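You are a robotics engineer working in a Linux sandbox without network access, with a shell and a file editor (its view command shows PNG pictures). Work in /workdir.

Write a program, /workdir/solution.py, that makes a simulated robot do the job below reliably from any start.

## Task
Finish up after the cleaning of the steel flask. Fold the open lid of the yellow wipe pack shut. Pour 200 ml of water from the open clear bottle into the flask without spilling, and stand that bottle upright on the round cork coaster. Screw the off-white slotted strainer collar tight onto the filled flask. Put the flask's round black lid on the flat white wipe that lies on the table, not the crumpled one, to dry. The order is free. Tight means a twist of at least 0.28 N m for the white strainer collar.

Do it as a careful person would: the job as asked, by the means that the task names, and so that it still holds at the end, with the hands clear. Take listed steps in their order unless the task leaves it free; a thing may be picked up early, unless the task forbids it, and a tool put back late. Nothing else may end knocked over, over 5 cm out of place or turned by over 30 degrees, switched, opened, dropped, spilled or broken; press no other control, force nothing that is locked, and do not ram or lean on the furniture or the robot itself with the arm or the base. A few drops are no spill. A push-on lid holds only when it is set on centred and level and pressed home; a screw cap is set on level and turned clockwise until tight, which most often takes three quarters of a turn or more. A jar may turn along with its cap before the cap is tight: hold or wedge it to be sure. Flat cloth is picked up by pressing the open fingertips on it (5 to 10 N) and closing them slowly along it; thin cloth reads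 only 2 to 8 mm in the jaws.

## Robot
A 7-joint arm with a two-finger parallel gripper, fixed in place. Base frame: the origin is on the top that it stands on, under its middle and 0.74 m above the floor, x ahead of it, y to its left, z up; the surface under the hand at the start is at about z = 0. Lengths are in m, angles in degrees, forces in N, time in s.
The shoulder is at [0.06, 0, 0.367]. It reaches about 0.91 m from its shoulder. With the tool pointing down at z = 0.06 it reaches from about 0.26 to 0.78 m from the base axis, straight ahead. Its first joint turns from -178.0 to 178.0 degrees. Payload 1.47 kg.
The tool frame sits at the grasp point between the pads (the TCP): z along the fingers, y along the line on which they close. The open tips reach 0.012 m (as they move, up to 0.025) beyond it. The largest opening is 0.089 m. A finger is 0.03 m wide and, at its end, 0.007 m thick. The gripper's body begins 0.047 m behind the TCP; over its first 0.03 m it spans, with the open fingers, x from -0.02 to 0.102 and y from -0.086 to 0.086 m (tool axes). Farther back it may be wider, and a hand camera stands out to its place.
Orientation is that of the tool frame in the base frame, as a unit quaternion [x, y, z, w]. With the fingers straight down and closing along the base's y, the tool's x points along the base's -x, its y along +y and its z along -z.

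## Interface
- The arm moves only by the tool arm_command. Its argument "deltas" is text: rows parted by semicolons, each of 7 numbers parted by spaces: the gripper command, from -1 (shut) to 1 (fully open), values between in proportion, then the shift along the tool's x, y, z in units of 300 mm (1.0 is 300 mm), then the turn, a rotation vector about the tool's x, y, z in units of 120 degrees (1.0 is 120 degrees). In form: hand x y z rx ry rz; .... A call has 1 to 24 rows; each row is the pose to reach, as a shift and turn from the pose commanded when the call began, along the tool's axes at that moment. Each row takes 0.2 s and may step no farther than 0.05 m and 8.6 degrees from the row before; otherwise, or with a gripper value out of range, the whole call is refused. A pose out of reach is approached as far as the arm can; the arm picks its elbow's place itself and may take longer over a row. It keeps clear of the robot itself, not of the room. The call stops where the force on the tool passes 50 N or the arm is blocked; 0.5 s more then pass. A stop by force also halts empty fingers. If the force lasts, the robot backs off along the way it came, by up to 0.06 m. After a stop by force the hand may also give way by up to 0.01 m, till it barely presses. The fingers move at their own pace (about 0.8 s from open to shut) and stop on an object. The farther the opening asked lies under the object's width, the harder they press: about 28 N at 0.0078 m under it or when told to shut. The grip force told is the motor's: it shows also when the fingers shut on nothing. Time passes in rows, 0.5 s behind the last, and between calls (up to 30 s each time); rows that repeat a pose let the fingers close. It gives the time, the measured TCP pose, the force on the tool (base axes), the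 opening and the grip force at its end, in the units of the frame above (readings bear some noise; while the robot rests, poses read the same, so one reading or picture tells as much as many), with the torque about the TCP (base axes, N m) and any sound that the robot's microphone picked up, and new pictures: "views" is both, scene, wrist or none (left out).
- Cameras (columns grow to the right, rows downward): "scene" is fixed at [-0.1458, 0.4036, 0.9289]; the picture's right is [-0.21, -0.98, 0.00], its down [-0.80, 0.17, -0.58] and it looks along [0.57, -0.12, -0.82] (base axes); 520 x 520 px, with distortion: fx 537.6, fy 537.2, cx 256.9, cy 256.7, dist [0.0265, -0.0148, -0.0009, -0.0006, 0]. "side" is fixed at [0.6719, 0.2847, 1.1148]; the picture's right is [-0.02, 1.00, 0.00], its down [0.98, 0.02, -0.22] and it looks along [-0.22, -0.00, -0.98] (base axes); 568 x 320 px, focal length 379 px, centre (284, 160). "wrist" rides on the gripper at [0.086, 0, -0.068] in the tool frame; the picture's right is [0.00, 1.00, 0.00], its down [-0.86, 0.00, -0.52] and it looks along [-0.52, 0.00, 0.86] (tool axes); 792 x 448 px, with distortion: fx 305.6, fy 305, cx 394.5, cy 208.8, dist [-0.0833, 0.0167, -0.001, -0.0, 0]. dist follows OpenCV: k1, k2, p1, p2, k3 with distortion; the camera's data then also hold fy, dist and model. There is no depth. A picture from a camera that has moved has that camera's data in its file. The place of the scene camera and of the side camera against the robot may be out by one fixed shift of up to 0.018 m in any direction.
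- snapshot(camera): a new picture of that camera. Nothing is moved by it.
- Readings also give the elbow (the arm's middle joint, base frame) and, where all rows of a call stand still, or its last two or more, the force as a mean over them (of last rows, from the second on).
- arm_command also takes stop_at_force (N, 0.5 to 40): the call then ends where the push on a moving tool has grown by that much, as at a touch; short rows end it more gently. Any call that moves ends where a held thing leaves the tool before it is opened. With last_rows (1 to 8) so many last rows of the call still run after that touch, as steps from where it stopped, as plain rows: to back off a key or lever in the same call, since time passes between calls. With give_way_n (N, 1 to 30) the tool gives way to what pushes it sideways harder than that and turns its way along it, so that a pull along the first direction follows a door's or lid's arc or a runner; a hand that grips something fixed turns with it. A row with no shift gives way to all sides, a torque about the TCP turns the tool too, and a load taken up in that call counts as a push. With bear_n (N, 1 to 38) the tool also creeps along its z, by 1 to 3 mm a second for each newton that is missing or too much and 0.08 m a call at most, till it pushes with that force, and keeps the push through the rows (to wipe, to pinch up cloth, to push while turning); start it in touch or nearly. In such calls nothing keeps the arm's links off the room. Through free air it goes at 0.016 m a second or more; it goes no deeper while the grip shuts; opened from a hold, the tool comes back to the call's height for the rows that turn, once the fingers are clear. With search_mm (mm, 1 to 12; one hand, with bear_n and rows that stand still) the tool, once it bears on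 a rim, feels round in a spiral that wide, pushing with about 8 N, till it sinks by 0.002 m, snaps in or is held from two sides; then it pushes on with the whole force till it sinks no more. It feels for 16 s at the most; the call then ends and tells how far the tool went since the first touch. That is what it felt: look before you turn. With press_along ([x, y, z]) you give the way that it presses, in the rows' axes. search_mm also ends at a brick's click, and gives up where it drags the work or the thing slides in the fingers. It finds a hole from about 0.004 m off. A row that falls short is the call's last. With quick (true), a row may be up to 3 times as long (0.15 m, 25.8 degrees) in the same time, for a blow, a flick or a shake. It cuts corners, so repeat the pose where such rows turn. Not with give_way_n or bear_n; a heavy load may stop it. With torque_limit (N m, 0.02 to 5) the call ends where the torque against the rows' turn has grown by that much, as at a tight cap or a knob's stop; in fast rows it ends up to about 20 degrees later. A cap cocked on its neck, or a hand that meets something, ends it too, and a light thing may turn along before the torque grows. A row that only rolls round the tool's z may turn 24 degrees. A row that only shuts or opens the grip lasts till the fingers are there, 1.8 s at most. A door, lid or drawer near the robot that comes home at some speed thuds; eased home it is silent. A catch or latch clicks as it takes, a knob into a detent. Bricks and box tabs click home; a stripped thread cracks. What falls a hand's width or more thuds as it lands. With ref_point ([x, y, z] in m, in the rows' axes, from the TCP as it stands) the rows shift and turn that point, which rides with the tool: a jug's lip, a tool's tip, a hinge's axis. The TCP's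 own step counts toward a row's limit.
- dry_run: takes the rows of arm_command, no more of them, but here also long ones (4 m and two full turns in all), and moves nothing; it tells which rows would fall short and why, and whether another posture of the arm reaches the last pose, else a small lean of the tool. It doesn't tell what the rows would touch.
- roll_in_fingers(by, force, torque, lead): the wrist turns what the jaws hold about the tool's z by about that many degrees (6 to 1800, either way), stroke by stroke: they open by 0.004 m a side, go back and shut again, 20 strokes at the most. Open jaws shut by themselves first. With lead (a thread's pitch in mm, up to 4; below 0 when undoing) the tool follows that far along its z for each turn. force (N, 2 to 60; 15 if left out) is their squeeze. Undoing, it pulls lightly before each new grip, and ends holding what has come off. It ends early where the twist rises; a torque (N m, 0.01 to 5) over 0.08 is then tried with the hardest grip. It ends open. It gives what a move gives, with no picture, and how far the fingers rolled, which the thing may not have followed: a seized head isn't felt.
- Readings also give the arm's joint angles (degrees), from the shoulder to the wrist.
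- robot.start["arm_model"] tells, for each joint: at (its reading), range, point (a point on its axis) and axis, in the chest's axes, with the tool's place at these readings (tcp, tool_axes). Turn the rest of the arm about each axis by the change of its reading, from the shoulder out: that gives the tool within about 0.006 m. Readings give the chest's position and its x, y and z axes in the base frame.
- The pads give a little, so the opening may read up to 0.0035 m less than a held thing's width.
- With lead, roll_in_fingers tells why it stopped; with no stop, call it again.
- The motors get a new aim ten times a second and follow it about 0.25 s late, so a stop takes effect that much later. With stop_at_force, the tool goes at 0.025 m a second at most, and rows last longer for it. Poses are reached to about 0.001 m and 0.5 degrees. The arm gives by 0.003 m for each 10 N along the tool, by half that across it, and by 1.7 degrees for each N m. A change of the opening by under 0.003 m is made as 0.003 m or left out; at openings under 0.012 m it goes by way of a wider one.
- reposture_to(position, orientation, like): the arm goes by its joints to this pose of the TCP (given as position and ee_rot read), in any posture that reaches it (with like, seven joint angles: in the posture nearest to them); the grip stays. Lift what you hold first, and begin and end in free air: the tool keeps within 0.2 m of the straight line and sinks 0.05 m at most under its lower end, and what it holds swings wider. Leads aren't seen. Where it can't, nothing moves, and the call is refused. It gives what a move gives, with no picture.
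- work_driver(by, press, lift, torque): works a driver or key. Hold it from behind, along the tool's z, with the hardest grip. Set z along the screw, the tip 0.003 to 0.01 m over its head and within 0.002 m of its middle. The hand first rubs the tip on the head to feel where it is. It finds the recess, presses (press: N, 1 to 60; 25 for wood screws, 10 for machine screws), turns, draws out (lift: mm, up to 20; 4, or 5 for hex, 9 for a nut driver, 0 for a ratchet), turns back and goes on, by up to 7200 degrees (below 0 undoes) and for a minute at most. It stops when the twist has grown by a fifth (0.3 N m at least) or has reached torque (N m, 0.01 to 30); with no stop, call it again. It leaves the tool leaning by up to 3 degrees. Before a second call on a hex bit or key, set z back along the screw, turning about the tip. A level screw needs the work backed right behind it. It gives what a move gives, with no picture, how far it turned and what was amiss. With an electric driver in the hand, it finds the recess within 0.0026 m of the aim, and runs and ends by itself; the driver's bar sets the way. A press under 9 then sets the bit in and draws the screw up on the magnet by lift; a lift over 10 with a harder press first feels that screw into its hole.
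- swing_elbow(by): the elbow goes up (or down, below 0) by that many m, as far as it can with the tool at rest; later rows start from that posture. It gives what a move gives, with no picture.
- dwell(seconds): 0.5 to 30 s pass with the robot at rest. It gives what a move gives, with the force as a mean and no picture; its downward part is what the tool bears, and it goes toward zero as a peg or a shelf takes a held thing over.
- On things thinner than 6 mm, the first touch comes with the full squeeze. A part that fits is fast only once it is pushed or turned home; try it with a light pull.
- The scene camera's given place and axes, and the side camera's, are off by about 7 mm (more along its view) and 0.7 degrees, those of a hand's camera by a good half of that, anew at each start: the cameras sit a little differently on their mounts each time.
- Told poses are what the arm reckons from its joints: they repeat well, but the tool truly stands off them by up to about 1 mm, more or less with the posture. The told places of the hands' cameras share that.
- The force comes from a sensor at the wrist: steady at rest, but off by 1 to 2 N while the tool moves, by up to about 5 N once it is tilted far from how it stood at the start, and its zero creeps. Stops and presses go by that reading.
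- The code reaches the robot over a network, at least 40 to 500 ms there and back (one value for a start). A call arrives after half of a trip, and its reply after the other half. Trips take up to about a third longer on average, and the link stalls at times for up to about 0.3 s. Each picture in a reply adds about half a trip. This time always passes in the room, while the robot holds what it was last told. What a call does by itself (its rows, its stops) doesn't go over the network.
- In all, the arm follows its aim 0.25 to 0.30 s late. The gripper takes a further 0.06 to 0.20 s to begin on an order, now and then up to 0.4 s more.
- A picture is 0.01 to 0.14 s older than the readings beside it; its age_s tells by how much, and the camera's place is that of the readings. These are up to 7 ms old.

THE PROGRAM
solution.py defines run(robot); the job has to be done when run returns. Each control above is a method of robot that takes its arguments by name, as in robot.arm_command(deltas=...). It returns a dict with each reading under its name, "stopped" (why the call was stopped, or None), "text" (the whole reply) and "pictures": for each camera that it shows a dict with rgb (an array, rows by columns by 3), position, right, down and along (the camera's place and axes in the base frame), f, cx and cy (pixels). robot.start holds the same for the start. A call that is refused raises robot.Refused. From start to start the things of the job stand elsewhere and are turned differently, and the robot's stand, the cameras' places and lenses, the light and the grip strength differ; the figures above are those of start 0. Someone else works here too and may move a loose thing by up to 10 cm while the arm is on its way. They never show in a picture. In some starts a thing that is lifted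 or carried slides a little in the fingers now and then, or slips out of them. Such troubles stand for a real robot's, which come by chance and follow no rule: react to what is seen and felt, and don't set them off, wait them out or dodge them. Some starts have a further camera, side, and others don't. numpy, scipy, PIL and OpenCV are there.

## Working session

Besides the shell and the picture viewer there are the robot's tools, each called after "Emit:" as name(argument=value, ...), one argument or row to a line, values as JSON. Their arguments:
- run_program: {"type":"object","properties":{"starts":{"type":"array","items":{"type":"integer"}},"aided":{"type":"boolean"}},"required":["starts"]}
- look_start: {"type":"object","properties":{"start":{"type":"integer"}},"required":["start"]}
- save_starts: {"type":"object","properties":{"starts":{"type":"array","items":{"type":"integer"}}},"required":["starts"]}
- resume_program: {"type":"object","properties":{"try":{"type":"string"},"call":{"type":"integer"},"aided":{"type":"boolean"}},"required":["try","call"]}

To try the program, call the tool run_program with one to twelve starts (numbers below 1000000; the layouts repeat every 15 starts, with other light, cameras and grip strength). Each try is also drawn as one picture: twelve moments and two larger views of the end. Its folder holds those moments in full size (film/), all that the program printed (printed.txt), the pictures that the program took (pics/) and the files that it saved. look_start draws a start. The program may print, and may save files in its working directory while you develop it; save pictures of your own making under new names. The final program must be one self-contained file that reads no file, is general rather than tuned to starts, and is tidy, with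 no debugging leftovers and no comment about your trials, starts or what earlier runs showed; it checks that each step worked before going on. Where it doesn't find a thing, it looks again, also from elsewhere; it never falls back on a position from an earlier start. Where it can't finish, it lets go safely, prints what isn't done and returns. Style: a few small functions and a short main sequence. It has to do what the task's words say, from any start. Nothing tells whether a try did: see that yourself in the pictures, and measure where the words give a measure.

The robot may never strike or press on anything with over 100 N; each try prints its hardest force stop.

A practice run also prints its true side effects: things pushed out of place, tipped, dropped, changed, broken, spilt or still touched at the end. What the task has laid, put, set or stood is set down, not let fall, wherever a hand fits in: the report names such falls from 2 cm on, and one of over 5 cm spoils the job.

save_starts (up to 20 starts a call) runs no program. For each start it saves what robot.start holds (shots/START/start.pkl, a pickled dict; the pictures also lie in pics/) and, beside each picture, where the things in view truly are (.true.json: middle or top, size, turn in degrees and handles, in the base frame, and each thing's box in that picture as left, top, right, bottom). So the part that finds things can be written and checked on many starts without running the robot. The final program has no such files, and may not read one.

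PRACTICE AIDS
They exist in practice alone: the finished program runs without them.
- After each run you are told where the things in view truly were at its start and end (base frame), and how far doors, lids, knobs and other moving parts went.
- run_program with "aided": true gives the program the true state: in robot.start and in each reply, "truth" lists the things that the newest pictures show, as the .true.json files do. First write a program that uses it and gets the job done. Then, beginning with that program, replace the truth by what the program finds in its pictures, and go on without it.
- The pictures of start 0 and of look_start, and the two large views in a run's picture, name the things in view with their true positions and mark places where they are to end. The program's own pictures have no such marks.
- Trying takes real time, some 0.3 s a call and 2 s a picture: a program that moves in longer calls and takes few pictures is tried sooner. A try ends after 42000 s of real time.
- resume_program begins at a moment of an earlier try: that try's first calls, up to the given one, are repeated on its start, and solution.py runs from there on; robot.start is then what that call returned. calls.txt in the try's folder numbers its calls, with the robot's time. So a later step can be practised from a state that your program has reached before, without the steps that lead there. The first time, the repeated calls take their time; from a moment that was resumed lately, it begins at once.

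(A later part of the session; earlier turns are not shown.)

Emit:
run_program(
  starts=[68,90,91,92,93,94,95,96,97,99,100,103],
)

```text
start 68: the program ran to its end; ended at 1613 s after 806 calls; force stops 0; side effects: none; picture: runs/031_start68/film.png
truly, at the start (base frame, m): wipe pack lid middle [0.693, 0.1, 0.345], turned to 115.0 degrees (shut 0.0, open 150.0); water bottle middle [0.435, 0.315, 0.36], turned -179.0 degrees; steel flask middle [0.665, 0.411, 0.377], turned 172.0 degrees; coaster middle [0.808, 0.434, 0.273], turned 77.0 degrees; black flask lid middle [0.506, 0.155, 0.283], turned 94.0 degrees; folded wipe middle [0.316, 0.196, 0.271], its own corners [[0.252, 0.261, 0.27], [0.414, 0.228, 0.27], [0.392, 0.17, 0.27], [0.256, 0.255, 0.271]], 63% lying open; battery cover middle [0.236, 0.413, 0.303], turned 15.0 degrees
truly, at the end (base frame, m): wipe pack lid middle [0.655, 0.085, 0.32], turned to -0.0 degrees (shut 0.0, open 150.0); water bottle middle [0.808, 0.431, 0.366], turned -131.0 degrees; steel flask middle [0.666, 0.419, 0.377], turned 50.0 degrees; coaster middle [0.808, 0.434, 0.273], turned 77.0 degrees; black flask lid middle [0.317, 0.201, 0.283], turned 80.0 degrees; folded wipe middle [0.315, 0.197, 0.27], its own corners [[0.252, 0.263, 0.27], [0.413, 0.227, 0.27], [0.391, 0.169, 0.27], [0.257, 0.257, 0.271]], 63% lying open; crumpled wipe middle [0.452, 0.041, 0.278], its own corners [[0.386, 0.018, 0.275], [0.471, -0.01, 0.28], [0.53, 0.063, 0.279], [0.369, 0.056, 0.273]], 51% lying open; used toothpick middle [0.398, 0.097, 0.271], turned -24.0 degrees; white strainer collar middle [0.666, 0.419, 0.484], turned 125.0 degrees; blue bottle cap middle [0.534, 0.461, 0.429], turned 0.0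 degrees; fresh wipe middle [0.653, 0.084, 0.294], its own corners [[0.599, 0.138, 0.293], [0.651, 0.008, 0.293], [0.687, 0.022, 0.294], [0.634, 0.152, 0.294]], 43% lying open; wet wipe pack middle [0.656, 0.085, 0.296], turned -68.0 degrees
truly, parts that move: wipe pack lid turns from 0 (shut) to 150 (open) degrees: 115 at the start, -0 to 115 on the way, -0 at the end; flat remote brighter key slides from 0 (shut) to 1 (open) mm: -0 at the start, -0 to -0 on the way, -0 at the end; flat remote number six key slides from 0 (shut) to 1 (open) mm: -0 at the start, -0 to -0 on the way, -0 at the end; flat remote number three key slides from 0 (shut) to 1 (open) mm: -0 at the start, -0 to -0 on the way, -0 at the end; flat remote number nine key slides from 0 (shut) to 1 (open) mm: -0 at the start, -0 to -0 on the way, -0 at the end; flat remote power key slides from 0 (shut) to 1 (open) mm: -0 at the start, -0 to -0 on the way, -0 at the end; flat remote channel up key slides from 0 (shut) to 1 (open) mm: -0 at the start, -0 to -0 on the way, -0 at the end; flat remote channel down key slides from 0 (shut) to 1 (open) mm: -0 at the start, -0 to -0 on the way, -0 at the end
poured 204 of 354
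Trouble (stand the bottle on the coaster): the thing slipped out of the fingers
twist 0.36
Trouble (put the flask back): the closed flask is not where it was

start 90: the program ran to its end; ended at 1230 s after 618 calls; force stops 1, the hardest at 50 N; side effects: none; picture: runs/031_start90/film.png
truly, at the start (base frame, m): wipe pack lid middle [0.571, 0.49, 0.075], turned to 115.0 degrees (shut 0.0, open 150.0); water bottle middle [0.62, 0.131, 0.09], turned 135.0 degrees; steel flask middle [0.519, 0.188, 0.107], turned -4.0 degrees; coaster middle [0.198, 0.331, 0.003], turned 127.0 degrees; black flask lid middle [0.686, 0.304, 0.013], turned 135.0 degrees; folded wipe middle [0.769, 0.155, 0.001], its own corners [[0.769, 0.065, 0.0], [0.677, 0.202, 0.0], [0.734, 0.228, 0.0], [0.77, 0.072, 0.001]], 63% lying open; blue bottle cap middle [0.428, 0.123, 0.159], turned 135.0 degrees; frosted bottle middle [0.428, 0.123, 0.082], turned 135.0 degrees
truly, at the end (base frame, m): wipe pack lid middle [0.608, 0.473, 0.05], turned to -0.0 degrees (shut 0.0, open 150.0); water bottle middle [0.2, 0.327, 0.096], turned 84.0 degrees; steel flask middle [0.519, 0.192, 0.107], turned -22.0 degrees; coaster middle [0.198, 0.331, 0.003], turned 127.0 degrees; black flask lid middle [0.763, 0.152, 0.013], turned 81.0 degrees; folded wipe middle [0.77, 0.155, 0.0], its own corners [[0.767, 0.064, 0.0], [0.68, 0.204, 0.0], [0.737, 0.228, 0.0], [0.768, 0.071, 0.001]], 63% lying open; blue bottle cap middle [0.428, 0.123, 0.159], turned 135.0 degrees; white strainer collar middle [0.519, 0.192, 0.214], turned -112.0 degrees; frosted bottle middle [0.428, 0.123, 0.082], turned 135.0 degrees; white bottle cap middle [0.41, -0.014, 0.009], turned 135.0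 degrees; new toothpick middle [0.294, -0.036, 0.002], turned 155.0 degrees; new toothpick middle [0.291, -0.041, 0.002], turned 156.0 degrees; new toothpick middle [0.291, -0.046, 0.002], turned 155.0 degrees; new toothpick middle [0.287, -0.051, 0.002], turned 154.0 degrees; toothpick tray middle [0.286, -0.053, 0.005], turned 155.0 degrees; new toothpick middle [0.284, -0.055, 0.002], turned 156.0 degrees
truly, parts that move: wipe pack lid turns from 0 (shut) to 150 (open) degrees: 115 at the start, -0 to 115 on the way, -0 at the end; flat remote power key slides from 0 (shut) to 1 (open) mm: -0 at the start, -0 to -0 on the way, -0 at the end; flat remote number three key slides from 0 (shut) to 1 (open) mm: -0 at the start, -0 to -0 on the way, -0 at the end; flat remote number six key slides from 0 (shut) to 1 (open) mm: -0 at the start, -0 to -0 on the way, -0 at the end; flat remote number nine key slides from 0 (shut) to 1 (open) mm: -0 at the start, -0 to -0 on the way, -0 at the end; flat remote brighter key slides from 0 (shut) to 1 (open) mm: -0 at the start, -0 to -0 on the way, -0 at the end
poured 209 of 291
twist 0.36

start 91: the program ran to its end; ended at 967 s after 618 calls; force stops 0; side effects: none; picture: runs/031_start91/film.png
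truly, at the start (base frame, m): wipe pack lid middle [0.693, 0.1, 0.345], turned to 115.0 degrees (shut 0.0, open 150.0); water bottle middle [0.353, 0.308, 0.36], turned 17.0 degrees; steel flask middle [0.504, 0.287, 0.377], turned 118.0 degrees; coaster middle [0.656, 0.474, 0.273], turned 71.0 degrees; black flask lid middle [0.465, 0.18, 0.283], turned -158.0 degrees; folded wipe middle [0.316, 0.196, 0.271], its own corners [[0.252, 0.261, 0.27], [0.414, 0.228, 0.27], [0.392, 0.17, 0.27], [0.256, 0.255, 0.271]], 63% lying open
truly, at the end (base frame, m): wipe pack lid middle [0.655, 0.085, 0.32], turned to -0.0 degrees (shut 0.0, open 150.0); water bottle middle [0.656, 0.475, 0.366], turned 65.0 degrees; steel flask middle [0.505, 0.285, 0.377], turned 92.0 degrees; coaster middle [0.656, 0.474, 0.273], turned 71.0 degrees; black flask lid middle [0.317, 0.201, 0.283], turned -135.0 degrees; folded wipe middle [0.317, 0.197, 0.27], its own corners [[0.251, 0.26, 0.27], [0.414, 0.231, 0.27], [0.394, 0.172, 0.27], [0.256, 0.254, 0.271]], 63% lying open; white strainer collar middle [0.505, 0.285, 0.484], turned -148.0 degrees; used toothpick middle [0.398, 0.097, 0.271], turned -24.0 degrees; crumpled wipe middle [0.452, 0.041, 0.278], its own corners [[0.386, 0.018, 0.275], [0.471, -0.01, 0.28], [0.53, 0.063, 0.279], [0.369, 0.056, 0.273]], 51% lying open; blue bottle cap middle [0.534, 0.461, 0.429], turned 0.0 degrees; fresh wipe middle [0.653, 0.084, 0.294], its own corners [[0.599, 0.138, 0.293], [0.651, 0.008, 0.293], [0.687, 0.022, 0.294], [0.634, 0.152, 0.294]], 43% lying open; wet wipe pack middle [0.656, 0.085, 0.296], turned -68.0 degrees
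truly, parts that move: wipe pack lid turns from 0 (shut) to 150 (open) degrees: 115 at the start, -0 to 115 on the way, -0 at the end; flat remote power key slides from 0 (shut) to 1 (open) mm: -0 at the start, -0 to -0 on the way, -0 at the end; flat remote number three key slides from 0 (shut) to 1 (open) mm: -0 at the start, -0 to -0 on the way, -0 at the end; flat remote number six key slides from 0 (shut) to 1 (open) mm: -0 at the start, -0 to -0 on the way, -0 at the end; flat remote number nine key slides from 0 (shut) to 1 (open) mm: -0 at the start, -0 to -0 on the way, -0 at the end; flat remote brighter key slides from 0 (shut) to 1 (open) mm: -0 at the start, -0 to -0 on the way, -0 at the end; flat remote channel up key slides from 0 (shut) to 1 (open) mm: -0 at the start, -0 to -0 on the way, -0 at the end; flat remote mute key slides from 0 (shut) to 1 (open) mm: -0 at the start, -0 to -0 on the way, -0 at the end
poured 198 of 312
twist 0.35

start 92: the program ran to its end; ended at 1003 s after 617 calls; force stops 0; side effects: none; picture: runs/031_start92/film.png
truly, at the start (base frame, m): wipe pack lid middle [0.561, -0.419, 0.345], turned to 115.0 degrees (shut 0.0, open 150.0); water bottle middle [0.537, -0.075, 0.36], turned 134.0 degrees; steel flask middle [0.598, -0.142, 0.377], turned -136.0 degrees; coaster middle [0.94, -0.048, 0.273], turned 169.0 degrees; black flask lid middle [0.458, -0.211, 0.283], turned -110.0 degrees; folded wipe middle [0.362, -0.085, 0.271], its own corners [[0.362, 0.006, 0.27], [0.454, -0.131, 0.27], [0.398, -0.157, 0.27], [0.361, -0.001, 0.271]], 63% lying open; used toothpick middle [0.351, -0.212, 0.271], turned -69.0 degrees; crumpled wipe middle [0.349, -0.291, 0.278], its own corners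 [[0.286, -0.26, 0.275], [0.326, -0.34, 0.28], [0.419, -0.33, 0.279], [0.301, -0.221, 0.273]], 51% lying open
truly, at the end (base frame, m): wipe pack lid middle [0.523, -0.403, 0.32], turned to -0.0 degrees (shut 0.0, open 150.0); water bottle middle [0.942, -0.049, 0.366], turned 179.0 degrees; steel flask middle [0.597, -0.143, 0.377], turned 164.0 degrees; coaster middle [0.94, -0.048, 0.273], turned 169.0 degrees; black flask lid middle [0.369, -0.083, 0.283], turned -6.0 degrees; folded wipe middle [0.363, -0.085, 0.27], its own corners [[0.361, 0.006, 0.27], [0.455, -0.129, 0.27], [0.399, -0.156, 0.27], [0.361, -0.001, 0.271]], 63% lying open; white strainer collar middle [0.597, -0.143, 0.484], turned -7.0 degrees; blue bottle cap middle [0.704, -0.052, 0.429], turned -45.0 degrees; used toothpick middle [0.351, -0.212, 0.271], turned -69.0 degrees; crumpled wipe middle [0.349, -0.291, 0.278], its own corners [[0.286, -0.26, 0.275], [0.326, -0.34, 0.28], [0.419, -0.33, 0.279], [0.301, -0.221, 0.273]], 51% lying open
truly, parts that move: wipe pack lid turns from 0 (shut) to 150 (open) degrees: 115 at the start, -0 to 115 on the way, -0 at the end; flat remote power key slides from 0 (shut) to 1 (open) mm: -0 at the start, -0 to -0 on the way, -0 at the end; flat remote number three key slides from 0 (shut) to 1 (open) mm: -0 at the start, -0 to -0 on the way, -0 at the end; flat remote number six key slides from 0 (shut) to 1 (open) mm: -0 at the start, -0 to -0 on the way, -0 at the end; flat remote number nine key slides from 0 (shut) to 1 (open) mm: -0 at the start, -0 to -0 on the way, -0 at the end; flat remote brighter key slides from 0 (shut) to 1 (open) mm: -0 at the start, -0 to -0 on the way, -0 at the end; flat remote channel up key slides from 0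 (shut) to 1 (open) mm: -0 at the start, -0 to -0 on the way, -0 at the end; flat remote channel down key slides from 0 (shut) to 1 (open) mm: -0 at the start, -0 to -0 on the way, -0 at the end
poured 201 of 305
twist 0.36

start 93: the program ran to its end; ended at 1042 s after 623 calls; force stops 0; side effects: none; picture: runs/031_start93/film.png
truly, at the start (base frame, m): wipe pack lid middle [0.571, 0.49, 0.075], turned to 115.0 degrees (shut 0.0, open 150.0); water bottle middle [0.62, 0.131, 0.09], turned 135.0 degrees; steel flask middle [0.602, 0.243, 0.107], turned -31.0 degrees; coaster middle [0.217, 0.469, 0.003], turned -40.0 degrees; black flask lid middle [0.692, 0.319, 0.013], turned 15.0 degrees; folded wipe middle [0.769, 0.155, 0.001], its own corners [[0.769, 0.065, 0.0], [0.677, 0.202, 0.0], [0.734, 0.228, 0.0], [0.77, 0.072, 0.001]], 63% lying open; blue bottle cap middle [0.428, 0.123, 0.159], turned 135.0 degrees
truly, at the end (base frame, m): wipe pack lid middle [0.608, 0.474, 0.05], turned to -0.0 degrees (shut 0.0, open 150.0); water bottle middle [0.219, 0.468, 0.096], turned -147.0 degrees; steel flask middle [0.602, 0.242, 0.107], turned -36.0 degrees; coaster middle [0.217, 0.469, 0.003], turned -40.0 degrees; black flask lid middle [0.755, 0.151, 0.013], turned 90.0 degrees; folded wipe middle [0.768, 0.156, 0.0], its own corners [[0.77, 0.065, 0.0], [0.675, 0.2, 0.0], [0.731, 0.227, 0.0], [0.771, 0.072, 0.001]], 63% lying open; blue bottle cap middle [0.428, 0.123, 0.159], turned 135.0 degrees; white strainer collar middle [0.602, 0.242, 0.214], turned -100.0 degrees; frosted bottle middle [0.428, 0.123, 0.082], turned 135.0 degrees; white bottle cap middle [0.41, -0.014, 0.009], turned 135.0 degrees; new toothpick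 middle [0.294, -0.036, 0.002], turned 155.0 degrees; new toothpick middle [0.291, -0.041, 0.002], turned 156.0 degrees
truly, parts that move: wipe pack lid turns from 0 (shut) to 150 (open) degrees: 115 at the start, -0 to 115 on the way, -0 at the end; flat remote number six key slides from 0 (shut) to 1 (open) mm: -0 at the start, -0 to -0 on the way, -0 at the end; flat remote number nine key slides from 0 (shut) to 1 (open) mm: -0 at the start, -0 to -0 on the way, -0 at the end; flat remote brighter key slides from 0 (shut) to 1 (open) mm: -0 at the start, -0 to -0 on the way, -0 at the end; flat remote power key slides from 0 (shut) to 1 (open) mm: -0 at the start, -0 to -0 on the way, -0 at the end; flat remote number three key slides from 0 (shut) to 1 (open) mm: -0 at the start, -0 to -0 on the way, -0 at the end; flat remote number two key slides from 0 (shut) to 1 (open) mm: -0 at the start, -0 to -0 on the way, -0 at the end
poured 209 of 307
twist 0.37

start 94: the program ran to its end; ended at 1045 s after 630 calls; force stops 0; side effects: none; picture: runs/031_start94/film.png
truly, at the start (base frame, m): wipe pack lid middle [0.535, 0.454, 0.075], turned to 115.0 degrees (shut 0.0, open 150.0); water bottle middle [0.526, 0.081, 0.09], turned -140.0 degrees; steel flask middle [0.505, 0.184, 0.107], turned -40.0 degrees; coaster middle [0.087, 0.414, 0.003], turned 46.0 degrees; black flask lid middle [0.591, 0.236, 0.013], turned -152.0 degrees; folded wipe middle [0.734, 0.12, 0.001], its own corners [[0.734, 0.029, 0.0], [0.642, 0.166, 0.0], [0.698, 0.192, 0.0], [0.735, 0.036, 0.001]], 63% lying open; blue bottle cap middle [0.392, 0.087, 0.159], turned 135.0 degrees
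truly, at the end (base frame, m): wipe pack lid middle [0.573, 0.439, 0.05], turned to -0.0 degrees (shut 0.0, open 150.0); water bottle middle [0.088, 0.413, 0.096], turned -47.0 degrees; steel flask middle [0.505, 0.185, 0.107], turned -50.0 degrees; coaster middle [0.087, 0.414, 0.003], turned 46.0 degrees; black flask lid middle [0.729, 0.119, 0.013], turned -99.0 degrees; folded wipe middle [0.735, 0.12, 0.0], its own corners [[0.733, 0.029, 0.0], [0.644, 0.167, 0.0], [0.701, 0.193, 0.0], [0.734, 0.036, 0.001]], 63% lying open; blue bottle cap middle [0.392, 0.087, 0.159], turned 135.0 degrees; white strainer collar middle [0.505, 0.185, 0.214], turned -3.0 degrees; frosted bottle middle [0.392, 0.087, 0.082], turned 135.0 degrees; white bottle cap middle [0.375, -0.05, 0.009], turned 135.0 degrees; new toothpick middle [0.259, -0.072, 0.002], turned 155.0 degrees; new toothpick middle [0.256, -0.076, 0.002], turned 156.0 degrees; new toothpick middle [0.255, -0.082, 0.002], turned 155.0 degrees; new toothpick middle [0.252, -0.086, 0.002], turned 154.0 degrees; steel cup middle [0.327, 0.359, 0.026], turned 135.0 degrees
truly, parts that move: wipe pack lid turns from 0 (shut) to 150 (open) degrees: 115 at the start, -0 to 115 on the way, -0 at the end; flat remote power key slides from 0 (shut) to 1 (open) mm: -0 at the start, -0 to -0 on the way, -0 at the end; flat remote number three key slides from 0 (shut) to 1 (open) mm: -0 at the start, -0 to -0 on the way, -0 at the end; flat remote number six key slides from 0 (shut) to 1 (open) mm: -0 at the start, -0 to -0 on the way, -0 at the end; flat remote number nine key slides from 0 (shut) to 1 (open) mm: -0 at the start, -0 to -0 on the way, -0 at the end; flat remote brighter key slides from 0 (shut) to 1 (open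) mm: -0 at the start, -0 to -0 on the way, -0 at the end
poured 202 of 356
twist 0.39

start 95: the program ran to its end; ended at 1010 s after 650 calls; force stops 0; side effects: none; picture: runs/031_start95/film.png
truly, at the start (base frame, m): wipe pack lid middle [0.571, 0.49, 0.075], turned to 115.0 degrees (shut 0.0, open 150.0); water bottle middle [0.572, 0.136, 0.09], turned 40.0 degrees; steel flask middle [0.581, 0.252, 0.107], turned -127.0 degrees; coaster middle [0.044, 0.287, 0.003], turned 39.0 degrees; black flask lid middle [0.686, 0.304, 0.013], turned 135.0 degrees; folded wipe middle [0.769, 0.155, 0.001], its own corners [[0.769, 0.065, 0.0], [0.677, 0.202, 0.0], [0.734, 0.228, 0.0], [0.77, 0.072, 0.001]], 63% lying open
truly, at the end (base frame, m): wipe pack lid middle [0.609, 0.474, 0.05], turned to -0.0 degrees (shut 0.0, open 150.0); water bottle middle [0.044, 0.288, 0.096], turned 120.0 degrees; steel flask middle [0.578, 0.241, 0.107], turned -157.0 degrees; coaster middle [0.044, 0.287, 0.003], turned 39.0 degrees; black flask lid middle [0.764, 0.153, 0.013], turned 17.0 degrees; folded wipe middle [0.77, 0.156, 0.0], its own corners [[0.77, 0.065, 0.0], [0.678, 0.201, 0.0], [0.734, 0.228, 0.0], [0.771, 0.072, 0.001]], 63% lying open; blue bottle cap middle [0.428, 0.123, 0.159], turned 135.0 degrees; white strainer collar middle [0.578, 0.241, 0.214], turned -110.0 degrees; frosted bottle middle [0.428, 0.123, 0.082], turned 135.0 degrees; white bottle cap middle [0.41, -0.014, 0.009], turned 135.0 degrees; new toothpick middle [0.294, -0.036, 0.002], turned 155.0 degrees; new toothpick middle [0.291, -0.041, 0.002], turned 156.0 degrees; new toothpick middle [0.291, -0.046, 0.002], turned 155.0 degrees; new toothpick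 middle [0.287, -0.051, 0.002], turned 154.0 degrees; toothpick tray middle [0.286, -0.053, 0.005], turned 155.0 degrees; new toothpick middle [0.284, -0.055, 0.002], turned 156.0 degrees
truly, parts that move: wipe pack lid turns from 0 (shut) to 150 (open) degrees: 115 at the start, -0 to 115 on the way, -0 at the end; flat remote power key slides from 0 (shut) to 1 (open) mm: -0 at the start, -0 to -0 on the way, -0 at the end; flat remote number three key slides from 0 (shut) to 1 (open) mm: -0 at the start, -0 to -0 on the way, -0 at the end; flat remote number six key slides from 0 (shut) to 1 (open) mm: -0 at the start, -0 to -0 on the way, -0 at the end; flat remote number nine key slides from 0 (shut) to 1 (open) mm: -0 at the start, -0 to -0 on the way, -0 at the end; flat remote brighter key slides from 0 (shut) to 1 (open) mm: -0 at the start, -0 to -0 on the way, -0 at the end; flat remote number two key slides from 0 (shut) to 1 (open) mm: -0 at the start, -0 to -0 on the way, -0 at the end; flat remote number five key slides from 0 (shut) to 1 (open) mm: -0 at the start, -0 to -0 on the way, -0 at the end
poured 196 of 315
twist 0.37

start 96: the program ran to its end; ended at 1096 s after 656 calls; force stops 1, the hardest at 50 N; side effects: none; picture: runs/031_start96/film.png
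truly, at the start (base frame, m): wipe pack lid middle [0.693, 0.1, 0.345], turned to 115.0 degrees (shut 0.0, open 150.0); water bottle middle [0.434, 0.431, 0.36], turned 163.0 degrees; steel flask middle [0.512, 0.288, 0.377], turned 105.0 degrees; coaster middle [0.737, 0.481, 0.273], turned 69.0 degrees; black flask lid middle [0.489, 0.182, 0.283], turned -105.0 degrees; folded wipe middle [0.316, 0.196, 0.271], its own corners [[0.252, 0.261, 0.27], [0.414, 0.228, 0.27], [0.392, 0.17, 0.27], [0.256, 0.255, 0.271]], 63% lying open; used toothpick middle [0.398, 0.097, 0.271], turned -24.0 degrees; crumpled wipe middle [0.452, 0.041, 0.278], its own corners [[0.386, 0.018, 0.275], [0.471, -0.01, 0.28], [0.53, 0.063, 0.279], [0.369, 0.056, 0.273]], 51% lying open
truly, at the end (base frame, m): wipe pack lid middle [0.655, 0.085, 0.32], turned to -0.0 degrees (shut 0.0, open 150.0); water bottle middle [0.738, 0.48, 0.366], turned 172.0 degrees; steel flask middle [0.52, 0.283, 0.377], turned 27.0 degrees; coaster middle [0.737, 0.481, 0.273], turned 69.0 degrees; black flask lid middle [0.318, 0.2, 0.283], turned -95.0 degrees; folded wipe middle [0.316, 0.197, 0.27], its own corners [[0.252, 0.261, 0.27], [0.414, 0.23, 0.27], [0.392, 0.171, 0.27], [0.256, 0.256, 0.271]], 63% lying open; white strainer collar middle [0.52, 0.283, 0.484], turned 6.0 degrees; used toothpick middle [0.398, 0.097, 0.271], turned -24.0 degrees; crumpled wipe middle [0.452, 0.041, 0.278], its own corners [[0.386, 0.018, 0.275], [0.471, -0.01, 0.28], [0.53, 0.063, 0.279], [0.369, 0.056, 0.273]], 51% lying open; blue bottle cap middle [0.534, 0.461, 0.429], turned 0.0 degrees; fresh wipe middle [0.652, 0.084, 0.294], its own corners [[0.599, 0.138, 0.293], [0.651, 0.008, 0.293], [0.686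, 0.022, 0.294], [0.634, 0.152, 0.294]], 42% lying open; wet wipe pack middle [0.655, 0.085, 0.296], turned -68.0 degrees
truly, parts that move: wipe pack lid turns from 0 (shut) to 150 (open) degrees: 115 at the start, -0 to 115 on the way, -0 at the end; flat remote power key slides from 0 (shut) to 1 (open) mm: -0 at the start, -0 to -0 on the way, -0 at the end; flat remote number three key slides from 0 (shut) to 1 (open) mm: -0 at the start, -0 to -0 on the way, -0 at the end; flat remote number six key slides from 0 (shut) to 1 (open) mm: -0 at the start, -0 to -0 on the way, -0 at the end; flat remote number nine key slides from 0 (shut) to 1 (open) mm: -0 at the start, -0 to -0 on the way, -0 at the end; flat remote brighter key slides from 0 (shut) to 1 (open) mm: -0 at the start, -0 to -0 on the way, -0 at the end; flat remote channel up key slides from 0 (shut) to 1 (open) mm: -0 at the start, -0 to -0 on the way, -0 at the end; flat remote channel down key slides from 0 (shut) to 1 (open) mm: -0 at the start, -0 to -0 on the way, -0 at the end
poured 213 of 319
twist 0.35

start 97: the program ran to its end; ended at 1207 s after 711 calls; force stops 0; side effects: none; picture: runs/031_start97/film.png
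truly, at the start (base frame, m): wipe pack lid middle [0.631, -0.348, 0.345], turned to 115.0 degrees (shut 0.0, open 150.0); water bottle middle [0.582, 0.011, 0.36], turned -45.0 degrees; steel flask middle [0.647, -0.05, 0.377], turned 35.0 degrees; coaster middle [0.903, -0.077, 0.273], turned -84.0 degrees; black flask lid middle [0.506, -0.14, 0.283], turned -131.0 degrees; folded wipe middle [0.433, -0.014, 0.271], its own corners [[0.433, 0.077, 0.27], [0.525, -0.06, 0.27], [0.468, -0.086, 0.27], [0.432, 0.07, 0.271]], 63% lying open
truly, at the end (base frame, m): wipe pack lid middle [0.594, -0.333, 0.32], turned to -0.0 degrees (shut 0.0, open 150.0); water bottle middle [0.899, -0.077, 0.366], turned 56.0 degrees; steel flask middle [0.653, -0.044, 0.377], turned -37.0 degrees; coaster middle [0.903, -0.077, 0.273], turned -84.0 degrees; black flask lid middle [0.435, -0.011, 0.283], turned -63.0 degrees; folded wipe middle [0.433, -0.013, 0.27], its own corners [[0.434, 0.078, 0.27], [0.524, -0.06, 0.27], [0.467, -0.086, 0.27], [0.433, 0.071, 0.271]], 63% lying open; white strainer collar middle [0.653, -0.044, 0.484], turned 43.0 degrees; used toothpick middle [0.421, -0.142, 0.271], turned -69.0 degrees; crumpled wipe middle [0.42, -0.22, 0.278], its own corners [[0.357, -0.19, 0.275], [0.396, -0.269, 0.28], [0.49, -0.26, 0.279], [0.371, -0.151, 0.273]], 51% lying open
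truly, parts that move: wipe pack lid turns from 0 (shut) to 150 (open) degrees: 115 at the start, -0 to 115 on the way, -0 at the end; flat remote power key slides from 0 (shut) to 1 (open) mm: -0 at the start, -0 to -0 on the way, -0 at the end; flat remote number three key slides from 0 (shut) to 1 (open) mm: -0 at the start, -0 to -0 on the way, -0 at the end; flat remote channel down key slides from 0 (shut) to 1 (open) mm: -0 at the start, -0 to -0 on the way, -0 at the end; flat remote back key slides from 0 (shut) to 1 (open) mm: -0 at the start, -0 to -0 on the way, -0 at the end; flat remote volume down key slides from 0 (shut) to 1 (open) mm: -0 at the start, -0 to -0 on the way, -0 at the end; flat remote number nine key slides from 0 (shut) to 1 (open) mm: -0 at the start, -0 to -0 on the way, -0 at the end; flat remote brighter key slides from 0 (shut) to 1 (open) mm: -0 at the start, -0 to -0 on the way, -0 at the end
poured 195 of 311
twist 0.39

start 99: the program ran to its end; ended at 1104 s after 748 calls; force stops 0; side effects: none; picture: runs/031_start99/film.png
truly, at the start (base frame, m): wipe pack lid middle [0.49, -0.56, 0.345], turned to 115.0 degrees (shut 0.0, open 150.0); water bottle middle [0.441, -0.202, 0.36], turned -45.0 degrees; steel flask middle [0.533, -0.261, 0.377], turned -158.0 degrees; coaster middle [0.888, -0.234, 0.273], turned -49.0 degrees; black flask lid middle [0.396, -0.336, 0.283], turned -94.0 degrees; folded wipe middle [0.292, -0.226, 0.271], its own corners [[0.292, -0.135, 0.27], [0.383, -0.272, 0.27], [0.327, -0.298, 0.27], [0.291, -0.142, 0.271]], 63% lying open; battery cover middle [0.388, -0.017, 0.303], turned -30.0 degrees; flat remote channel down key middle [0.33, -0.005, 0.284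], slid to -0.0 (shut 0.0, open 0.001); flat remote channel up key middle [0.339, -0.013, 0.284], slid to -0.0 (shut 0.0, open 0.001); flat remote back key middle [0.338, 0.006, 0.284], slid to -0.0 (shut 0.0, open 0.001); flat remote mute key middle [0.348, -0.001, 0.284], slid to -0.0 (shut 0.0, open 0.001); flat remote volume down key middle [0.347, 0.018, 0.284], slid to -0.0 (shut 0.0, open 0.001); rounded remote control middle [0.429, -0.04, 0.295], turned -30.0 degrees; flat remote control middle [0.383, -0.027, 0.277], turned -37.0 degrees; blue bottle cap middle [0.633, -0.193, 0.429], turned -45.0 degrees
truly, at the end (base frame, m): wipe pack lid middle [0.452, -0.544, 0.32], turned to -0.0 degrees (shut 0.0, open 150.0); water bottle middle [0.886, -0.234, 0.366], turned 2.0 degrees; steel flask middle [0.524, -0.263, 0.377], turned 135.0 degrees; coaster middle [0.888, -0.234, 0.273], turned -49.0 degrees; black flask lid middle [0.295, -0.223, 0.283], turned 33.0 degrees; folded wipe middle [0.29, -0.226, 0.27], its own corners [[0.289, -0.135, 0.27], [0.383, -0.271, 0.27], [0.327, -0.298, 0.27], [0.288, -0.143, 0.271]], 63% lying open; white strainer collar middle [0.524, -0.263, 0.484], turned 32.0 degrees; blue bottle cap middle [0.633, -0.193, 0.429], turned -45.0 degrees; used toothpick middle [0.28, -0.354, 0.271], turned -69.0 degrees; crumpled wipe middle [0.278, -0.432, 0.278], its own corners [[0.215, -0.402, 0.275], [0.255, -0.481, 0.28], [0.348, -0.472, 0.279], [0.23, -0.363, 0.273]], 51% lying open; frosted bottle middle [0.633, -0.193, 0.352], turned -45.0 degrees; battery cover middle [0.388, -0.017, 0.303], turned -30.0 degrees; rounded remote control middle [0.429, -0.04, 0.295], turned -30.0 degrees
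truly, parts that move: wipe pack lid turns from 0 (shut) to 150 (open) degrees: 115 at the start, -0 to 115 on the way, -0 at the end; flat remote channel down key slides from 0 (shut) to 1 (open) mm: -0 at the start, -0 to -0 on the way, -0 at the end; flat remote channel up key slides from 0 (shut) to 1 (open) mm: -0 at the start, -0 to -0 on the way, -0 at the end; flat remote back key slides from 0 (shut) to 1 (open) mm: -0 at the start, -0 to -0 on the way, -0 at the end; flat remote mute key slides from 0 (shut) to 1 (open) mm: -0 at the start, -0 to -0 on the way, -0 at the end; flat remote volume down key slides from 0 (shut) to 1 (open) mm: -0 at the start, -0 to -0 on the way, -0 at the end; flat remote power key slides from 0 (shut) to 1 (open) mm: -0 at the start, -0 to -0 on the way, -0 at the end; flat remote number three key slides from 0 (shut) to 1 (open) mm: -0 at the start, -0 to -0 on the way, -0 at the end
poured 213 of 338
twist 0.42

start 100: the program ran to its end; ended at 1110 s after 646 calls; force stops 0; side effects: none; picture: runs/031_start100/film.png
truly, at the start (base frame, m): wipe pack lid middle [0.693, 0.1, 0.345], turned to 115.0 degrees (shut 0.0, open 150.0); water bottle middle [0.404, 0.319, 0.36], turned 0.0 degrees; steel flask middle [0.506, 0.341, 0.377], turned 168.0 degrees; coaster middle [0.73, 0.444, 0.273], turned 147.0 degrees; black flask lid middle [0.48, 0.15, 0.283], turned 0.0 degrees; folded wipe middle [0.316, 0.196, 0.271], its own corners [[0.252, 0.261, 0.27], [0.414, 0.228, 0.27], [0.392, 0.17, 0.27], [0.256, 0.255, 0.271]], 63% lying open; battery cover middle [0.236, 0.413, 0.303], turned 15.0 degrees; flat remote channel up key middle [0.199, 0.381, 0.284], slid to -0.0 (shut 0.0,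 open 0.001); flat remote channel down key middle [0.187, 0.379, 0.284], slid to -0.0 (shut 0.0, open 0.001); flat remote mute key middle [0.197, 0.395, 0.284], slid to -0.0 (shut 0.0, open 0.001); flat remote brighter key middle [0.273, 0.391, 0.284], slid to -0.0 (shut 0.0, open 0.001); flat remote back key middle [0.185, 0.394, 0.284], slid to -0.0 (shut 0.0, open 0.001); flat remote volume down key middle [0.183, 0.408, 0.284], slid to -0.0 (shut 0.0, open 0.001)
truly, at the end (base frame, m): wipe pack lid middle [0.655, 0.085, 0.32], turned to -0.0 degrees (shut 0.0, open 150.0); water bottle middle [0.73, 0.444, 0.366], turned 90.0 degrees; steel flask middle [0.504, 0.333, 0.377], turned 103.0 degrees; coaster middle [0.73, 0.444, 0.273], turned 147.0 degrees; black flask lid middle [0.317, 0.203, 0.283], turned 4.0 degrees; folded wipe middle [0.316, 0.194, 0.27], its own corners [[0.252, 0.259, 0.27], [0.413, 0.226, 0.27], [0.392, 0.168, 0.27], [0.256, 0.253, 0.271]], 63% lying open; white strainer collar middle [0.504, 0.333, 0.484], turned 100.0 degrees; used toothpick middle [0.398, 0.097, 0.271], turned -24.0 degrees; crumpled wipe middle [0.452, 0.041, 0.278], its own corners [[0.386, 0.018, 0.275], [0.471, -0.01, 0.28], [0.53, 0.063, 0.279], [0.369, 0.056, 0.273]], 51% lying open; blue bottle cap middle [0.534, 0.461, 0.429], turned 0.0 degrees; fresh wipe middle [0.652, 0.084, 0.294], its own corners [[0.599, 0.138, 0.293], [0.651, 0.008, 0.293], [0.687, 0.022, 0.294], [0.634, 0.152, 0.294]], 43% lying open; wet wipe pack middle [0.656, 0.085, 0.296], turned -68.0 degrees
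truly, parts that move: wipe pack lid turns from 0 (shut) to 150 (open) degrees: 115 at the start, -0 to 115 on the way, -0 at the end; flat remote channel up key slides from 0 (shut) to 1 (open) mm: -0 at the start, -0 to -0 on the way, -0 at the end; flat remote channel down key slides from 0 (shut) to 1 (open) mm: -0 at the start, -0 to -0 on the way, -0 at the end; flat remote mute key slides from 0 (shut) to 1 (open) mm: -0 at the start, -0 to -0 on the way, -0 at the end; flat remote brighter key slides from 0 (shut) to 1 (open) mm: -0 at the start, -0 to -0 on the way, -0 at the end; flat remote back key slides from 0 (shut) to 1 (open) mm: -0 at the start, -0 to -0 on the way, -0 at the end; flat remote volume down key slides from 0 (shut) to 1 (open) mm: -0 at the start, -0 to -0 on the way, -0 at the end; flat remote number three key slides from 0 (shut) to 1 (open) mm: -0 at the start, -0 to -0 on the way, -0 at the end
poured 203 of 325
twist 0.38

start 103: the program ran to its end; ended at 1506 s after 819 calls; force stops 0; side effects: none; picture: runs/031_start103/film.png
truly, at the start (base frame, m): wipe pack lid middle [0.535, 0.454, 0.075], turned to 115.0 degrees (shut 0.0, open 150.0); water bottle middle [0.468, 0.143, 0.09], turned 111.0 degrees; steel flask middle [0.557, 0.204, 0.107], turned -129.0 degrees; coaster middle [0.033, 0.301, 0.003], turned -112.0 degrees; black flask lid middle [0.644, 0.274, 0.013], turned 140.0 degrees; folded wipe middle [0.734, 0.12, 0.001], its own corners [[0.734, 0.029, 0.0], [0.642, 0.166, 0.0], [0.698, 0.192, 0.0], [0.735, 0.036, 0.001]], 63% lying open; blue bottle cap middle [0.392, 0.087, 0.159], turned 135.0 degrees
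truly, at the end (base frame, m): wipe pack lid middle [0.573, 0.439, 0.05], turned to -0.0 degrees (shut 0.0, open 150.0); water bottle middle [0.036, 0.299, 0.096], turned -125.0 degrees; steel flask middle [0.557, 0.203, 0.107], turned -132.0 degrees; coaster middle [0.033, 0.301, 0.003], turned -112.0 degrees; black flask lid middle [0.727, 0.117, 0.013], turned -30.0 degrees; folded wipe middle [0.734, 0.12, 0.0], its own corners [[0.734, 0.029, 0.0], [0.642, 0.166, 0.0], [0.699, 0.192, 0.0], [0.734, 0.036, 0.001]], 63% lying open; white strainer collar middle [0.557, 0.203, 0.214], turned -44.0 degrees; blue bottle cap middle [0.392, 0.087, 0.159], turned 135.0 degrees; frosted bottle middle [0.392, 0.087, 0.082], turned 135.0 degrees; steel cup middle [0.327, 0.359, 0.026], turned 135.0 degrees
truly, parts that move: wipe pack lid turns from 0 (shut) to 150 (open) degrees: 115 at the start, -0 to 115 on the way, -0 at the end; flat remote power key slides from 0 (shut) to 1 (open) mm: -0 at the start, -0 to -0 on the way, -0 at the end; flat remote number three key slides from 0 (shut) to 1 (open) mm: -0 at the start, -0 to -0 on the way, -0 at the end; flat remote number six key slides from 0 (shut) to 1 (open) mm: -0 at the start, -0 to -0 on the way, -0 at the end; flat remote number nine key slides from 0 (shut) to 1 (open) mm: -0 at the start, -0 to -0 on the way, -0 at the end; flat remote brighter key slides from 0 (shut) to 1 (open) mm: -0 at the start, -0 to -0 on the way, -0 at the end; flat remote channel up key slides from 0 (shut) to 1 (open) mm: -0 at the start, -0 to -0 on the way, -0 at the end
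poured 192 of 299
twist 0.37
```

```bash
cd /workdir
mkdir -p old/v031 && cp p[0-9]_*.py dev_hooks.py old/v031/
for d in runs/031_*; do echo "== $d"; grep -h "WEIGHT\|TIP\|WIDTH\|TROUBLE\|pour end\|stopped in\|thud\|crack" $d/log.txt | cut -c1-200; done
```

```text
== runs/031_start100
  350 #220 WEIGHT 324.8
  350 #220 TIP from 324.8 to 122.8 tilt 92.55 twist -74
  403 #242   pour end: tilt by hold 92.62 T [-0.03 -0.03 -0.03] F [ 0.29 -0.12 -1.9 ]
  533 #330 WEIGHT 121.9
 1013 #577   reply None stopped in row 2: the torque grew by the amount asked; the commanded pose is now the measured one F [-0.9 -0.9  1.7] w 0.0888 
== runs/031_start103
  392 #224 WEIGHT 299.3
  392 #224 TIP from 299.3 to 97.3 tilt 94.61 twist -75
  447 #246   pour end: tilt by hold 94.17 T [ 0.08 -0.03  0.  ] F [-0.3  -0.17 -0.54]
  587 #334 WEIGHT 114.8
  587 #334 TIP from 114.8 to 93.3 tilt 94.97 twist -75
  638 #355   pour end: tilt by hold 94.53 T [ 0.13 -0.05  0.08] F [-0.74 -0.36 -0.21]
  778 #443 WEIGHT 107.6
 1368 #735   reply None stopped in row 4: the torque grew by the amount asked; the commanded pose is now the measured one F [-1.  -0.5  3. ] w 0.0883 
== runs/031_start68
  408 #222 WEIGHT 354.2
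  408 #222 TIP from 354.2 to 152.2 tilt 90.29 twist 74
  466 #244   pour end: tilt by hold 90.33 T [ 0.05 -0.01  0.08] F [ 1.17 -0.65 -1.7 ]
  614 #332 WEIGHT 150.5
  715 #373   reply None stopped in row 3: the held thing left the tool; the commanded pose is now the measured one F [ 0.3 -0.9 -0.8] w 0.0 
  715 #373   WIDTH 0.0352 -> 0.0
  715 #373 TROUBLE the thing slipped out of the fingers ['bottle_to_coaster:1226', 'carry:1099', 'g:1364', 'take:1058', 'go:1408', 'go:387']
 1322 #659   reply None stopped in row 3: the torque grew by the amount asked; the commanded pose is now the measured one F [ 0.6 -2.2  0.9] w 0.0889 
 1449 #725 TROUBLE the closed flask is not where it was ['return_flask:1244', 'carry:1098', 'reach_for:1047', 'confirm:1379', 'confirm:1028']
== runs/031_start90
  211 #106   reply click stopped in row 4: the force on the tool passed its limit at 50 N (the readings are from after the stop); the commanded pose is now the measured one F [-4.91 -6.45 55.94] w 0.0
  416 #222 WEIGHT 291.4
  416 #222 TIP from 291.4 to 89.4 tilt 95.33 twist 74
  475 #244   pour end: tilt by hold 95.43 T [-0.18  0.06  0.34] F [ 3.04 -0.61  0.36]
  626 #332 WEIGHT 82.3
 1130 #561   reply None stopped in row 3: the torque grew by the amount asked; the commanded pose is now the measured one F [0.9 0.1 0.4] w 0.0884 
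== runs/031_start91
  319 #222 WEIGHT 311.8
  319 #222 TIP from 311.8 to 109.8 tilt 93.56 twist -74
  368 #244   pour end: tilt by hold 93.96 T [0.05 0.01 0.12] F [-1.05  0.17 -0.75]
  487 #332 WEIGHT 114.0
  891 #558   reply None stopped in row 3: the torque grew by the amount asked; the commanded pose is now the measured one F [ 0.4 -1.1  0.4] w 0.0888 
== runs/031_start92
  319 #214 WEIGHT 305.0
  319 #214 TIP from 305.0 to 103.0 tilt 94.09 twist -74
  371 #236   pour end: tilt by hold 94.34 T [-0.01 -0.01  0.02] F [-0.03  0.04 -1.08]
  390 #243   WIDTH 0.0648 -> 0.064
  398 #246   WIDTH 0.0648 -> 0.064
  495 #324 WEIGHT 104.0
  910 #550   reply None stopped in row 5: the torque grew by the amount asked; the commanded pose is now the measured one F [ 0.75  1.21 17.58] w 0.0888 
== runs/031_start93
  352 #224 WEIGHT 306.9
  352 #224 TIP from 306.9 to 104.9 tilt 93.93 twist 77
  404 #246   pour end: tilt by hold 94.02 T [-0.47 -0.09  0.48] F [2.84 1.93 1.59]
  531 #334 WEIGHT 97.6
  956 #565   reply None stopped in row 3: the torque grew by the amount asked; the commanded pose is now the measured one F [-1.  -0.1  1.4] w 0.0888 
== runs/031_start94
  349 #225 WEIGHT 356.1
  349 #225 TIP from 356.1 to 154.1 tilt 90.14 twist 79
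  400 #247   pour end: tilt by hold 89.73 T [-0.19 -0.09 -0.2 ] F [-1.04 -0.99 -0.4 ]
  522 #335 WEIGHT 154.5
  954 #568   reply None stopped in row 4: the torque grew by the amount asked; the commanded pose is now the measured one F [-0.6 -0.6  1.4] w 0.0888 
== runs/031_start95
  323 #223 WEIGHT 315.0
  323 #223 TIP from 315.0 to 113.0 tilt 93.31 twist 74
  371 #245   pour end: tilt by hold 93.35 T [-0.2  -0.08 -0.18] F [-0.61 -0.41  0.18]
  486 #333 WEIGHT 119.3
  934 #593   reply None stopped in row 4: the torque grew by the amount asked; the commanded pose is now the measured one F [0.  0.  1.4] w 0.0888 
== runs/031_start96
  342 #222 WEIGHT 318.7
  342 #222 TIP from 318.7 to 116.7 tilt 93.02 twist -75
  397 #245   pour end: tilt by hold 93.14 T [ 0.   -0.03  0.09] F [-1.    0.46 -1.  ]
  427 #256   WIDTH 0.0648 -> 0.064
  523 #334 WEIGHT 105.9
  989 #579   reply None stopped in row 3: the torque grew by the amount asked; the commanded pose is now the measured one F [-0.1 -0.5  0.3] w 0.0888 
 1005 #589   reply None stopped in row 4: the force on the tool passed its limit at 50 N (the readings are from after the stop); the commanded pose is now the measured one F [ 2.49  1.67 49.84] w 0.08
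== runs/031_start97
  333 #218 WEIGHT 311.2
  333 #218 TIP from 311.2 to 109.2 tilt 93.60 twist -76
  385 #240   pour end: tilt by hold 93.37 T [ 0.14  0.04 -0.01] F [ 0.05  0.09 -0.87]
  511 #328 WEIGHT 115.9
 1046 #609   reply None stopped in row 2: the torque grew by the amount asked; the commanded pose is now the measured one F [-0.3  0.1  0.8] w 0.0883 
== runs/031_start99
  302 #222 WEIGHT 337.5
  302 #222 TIP from 337.5 to 135.5 tilt 91.58 twist 74
  349 #244   pour end: tilt by hold 91.26 T [ 0.06 -0.13  0.02] F [-0.24  0.15 -2.2 ]
  461 #332 WEIGHT 150.1
  461 #332 TIP from 150.1 to 131.5 tilt 91.88 twist 74
  503 #353   pour end: tilt by hold 91.98 T [ 0.06 -0.12  0.08] F [ 0.15  0.   -2.09]
  615 #441 WEIGHT 124.9
 1021 #683   reply None stopped in row 2: the torque grew by the amount asked; the commanded pose is now the measured one F [ 0.2 -0.5  0.4] w 0.0887 
```

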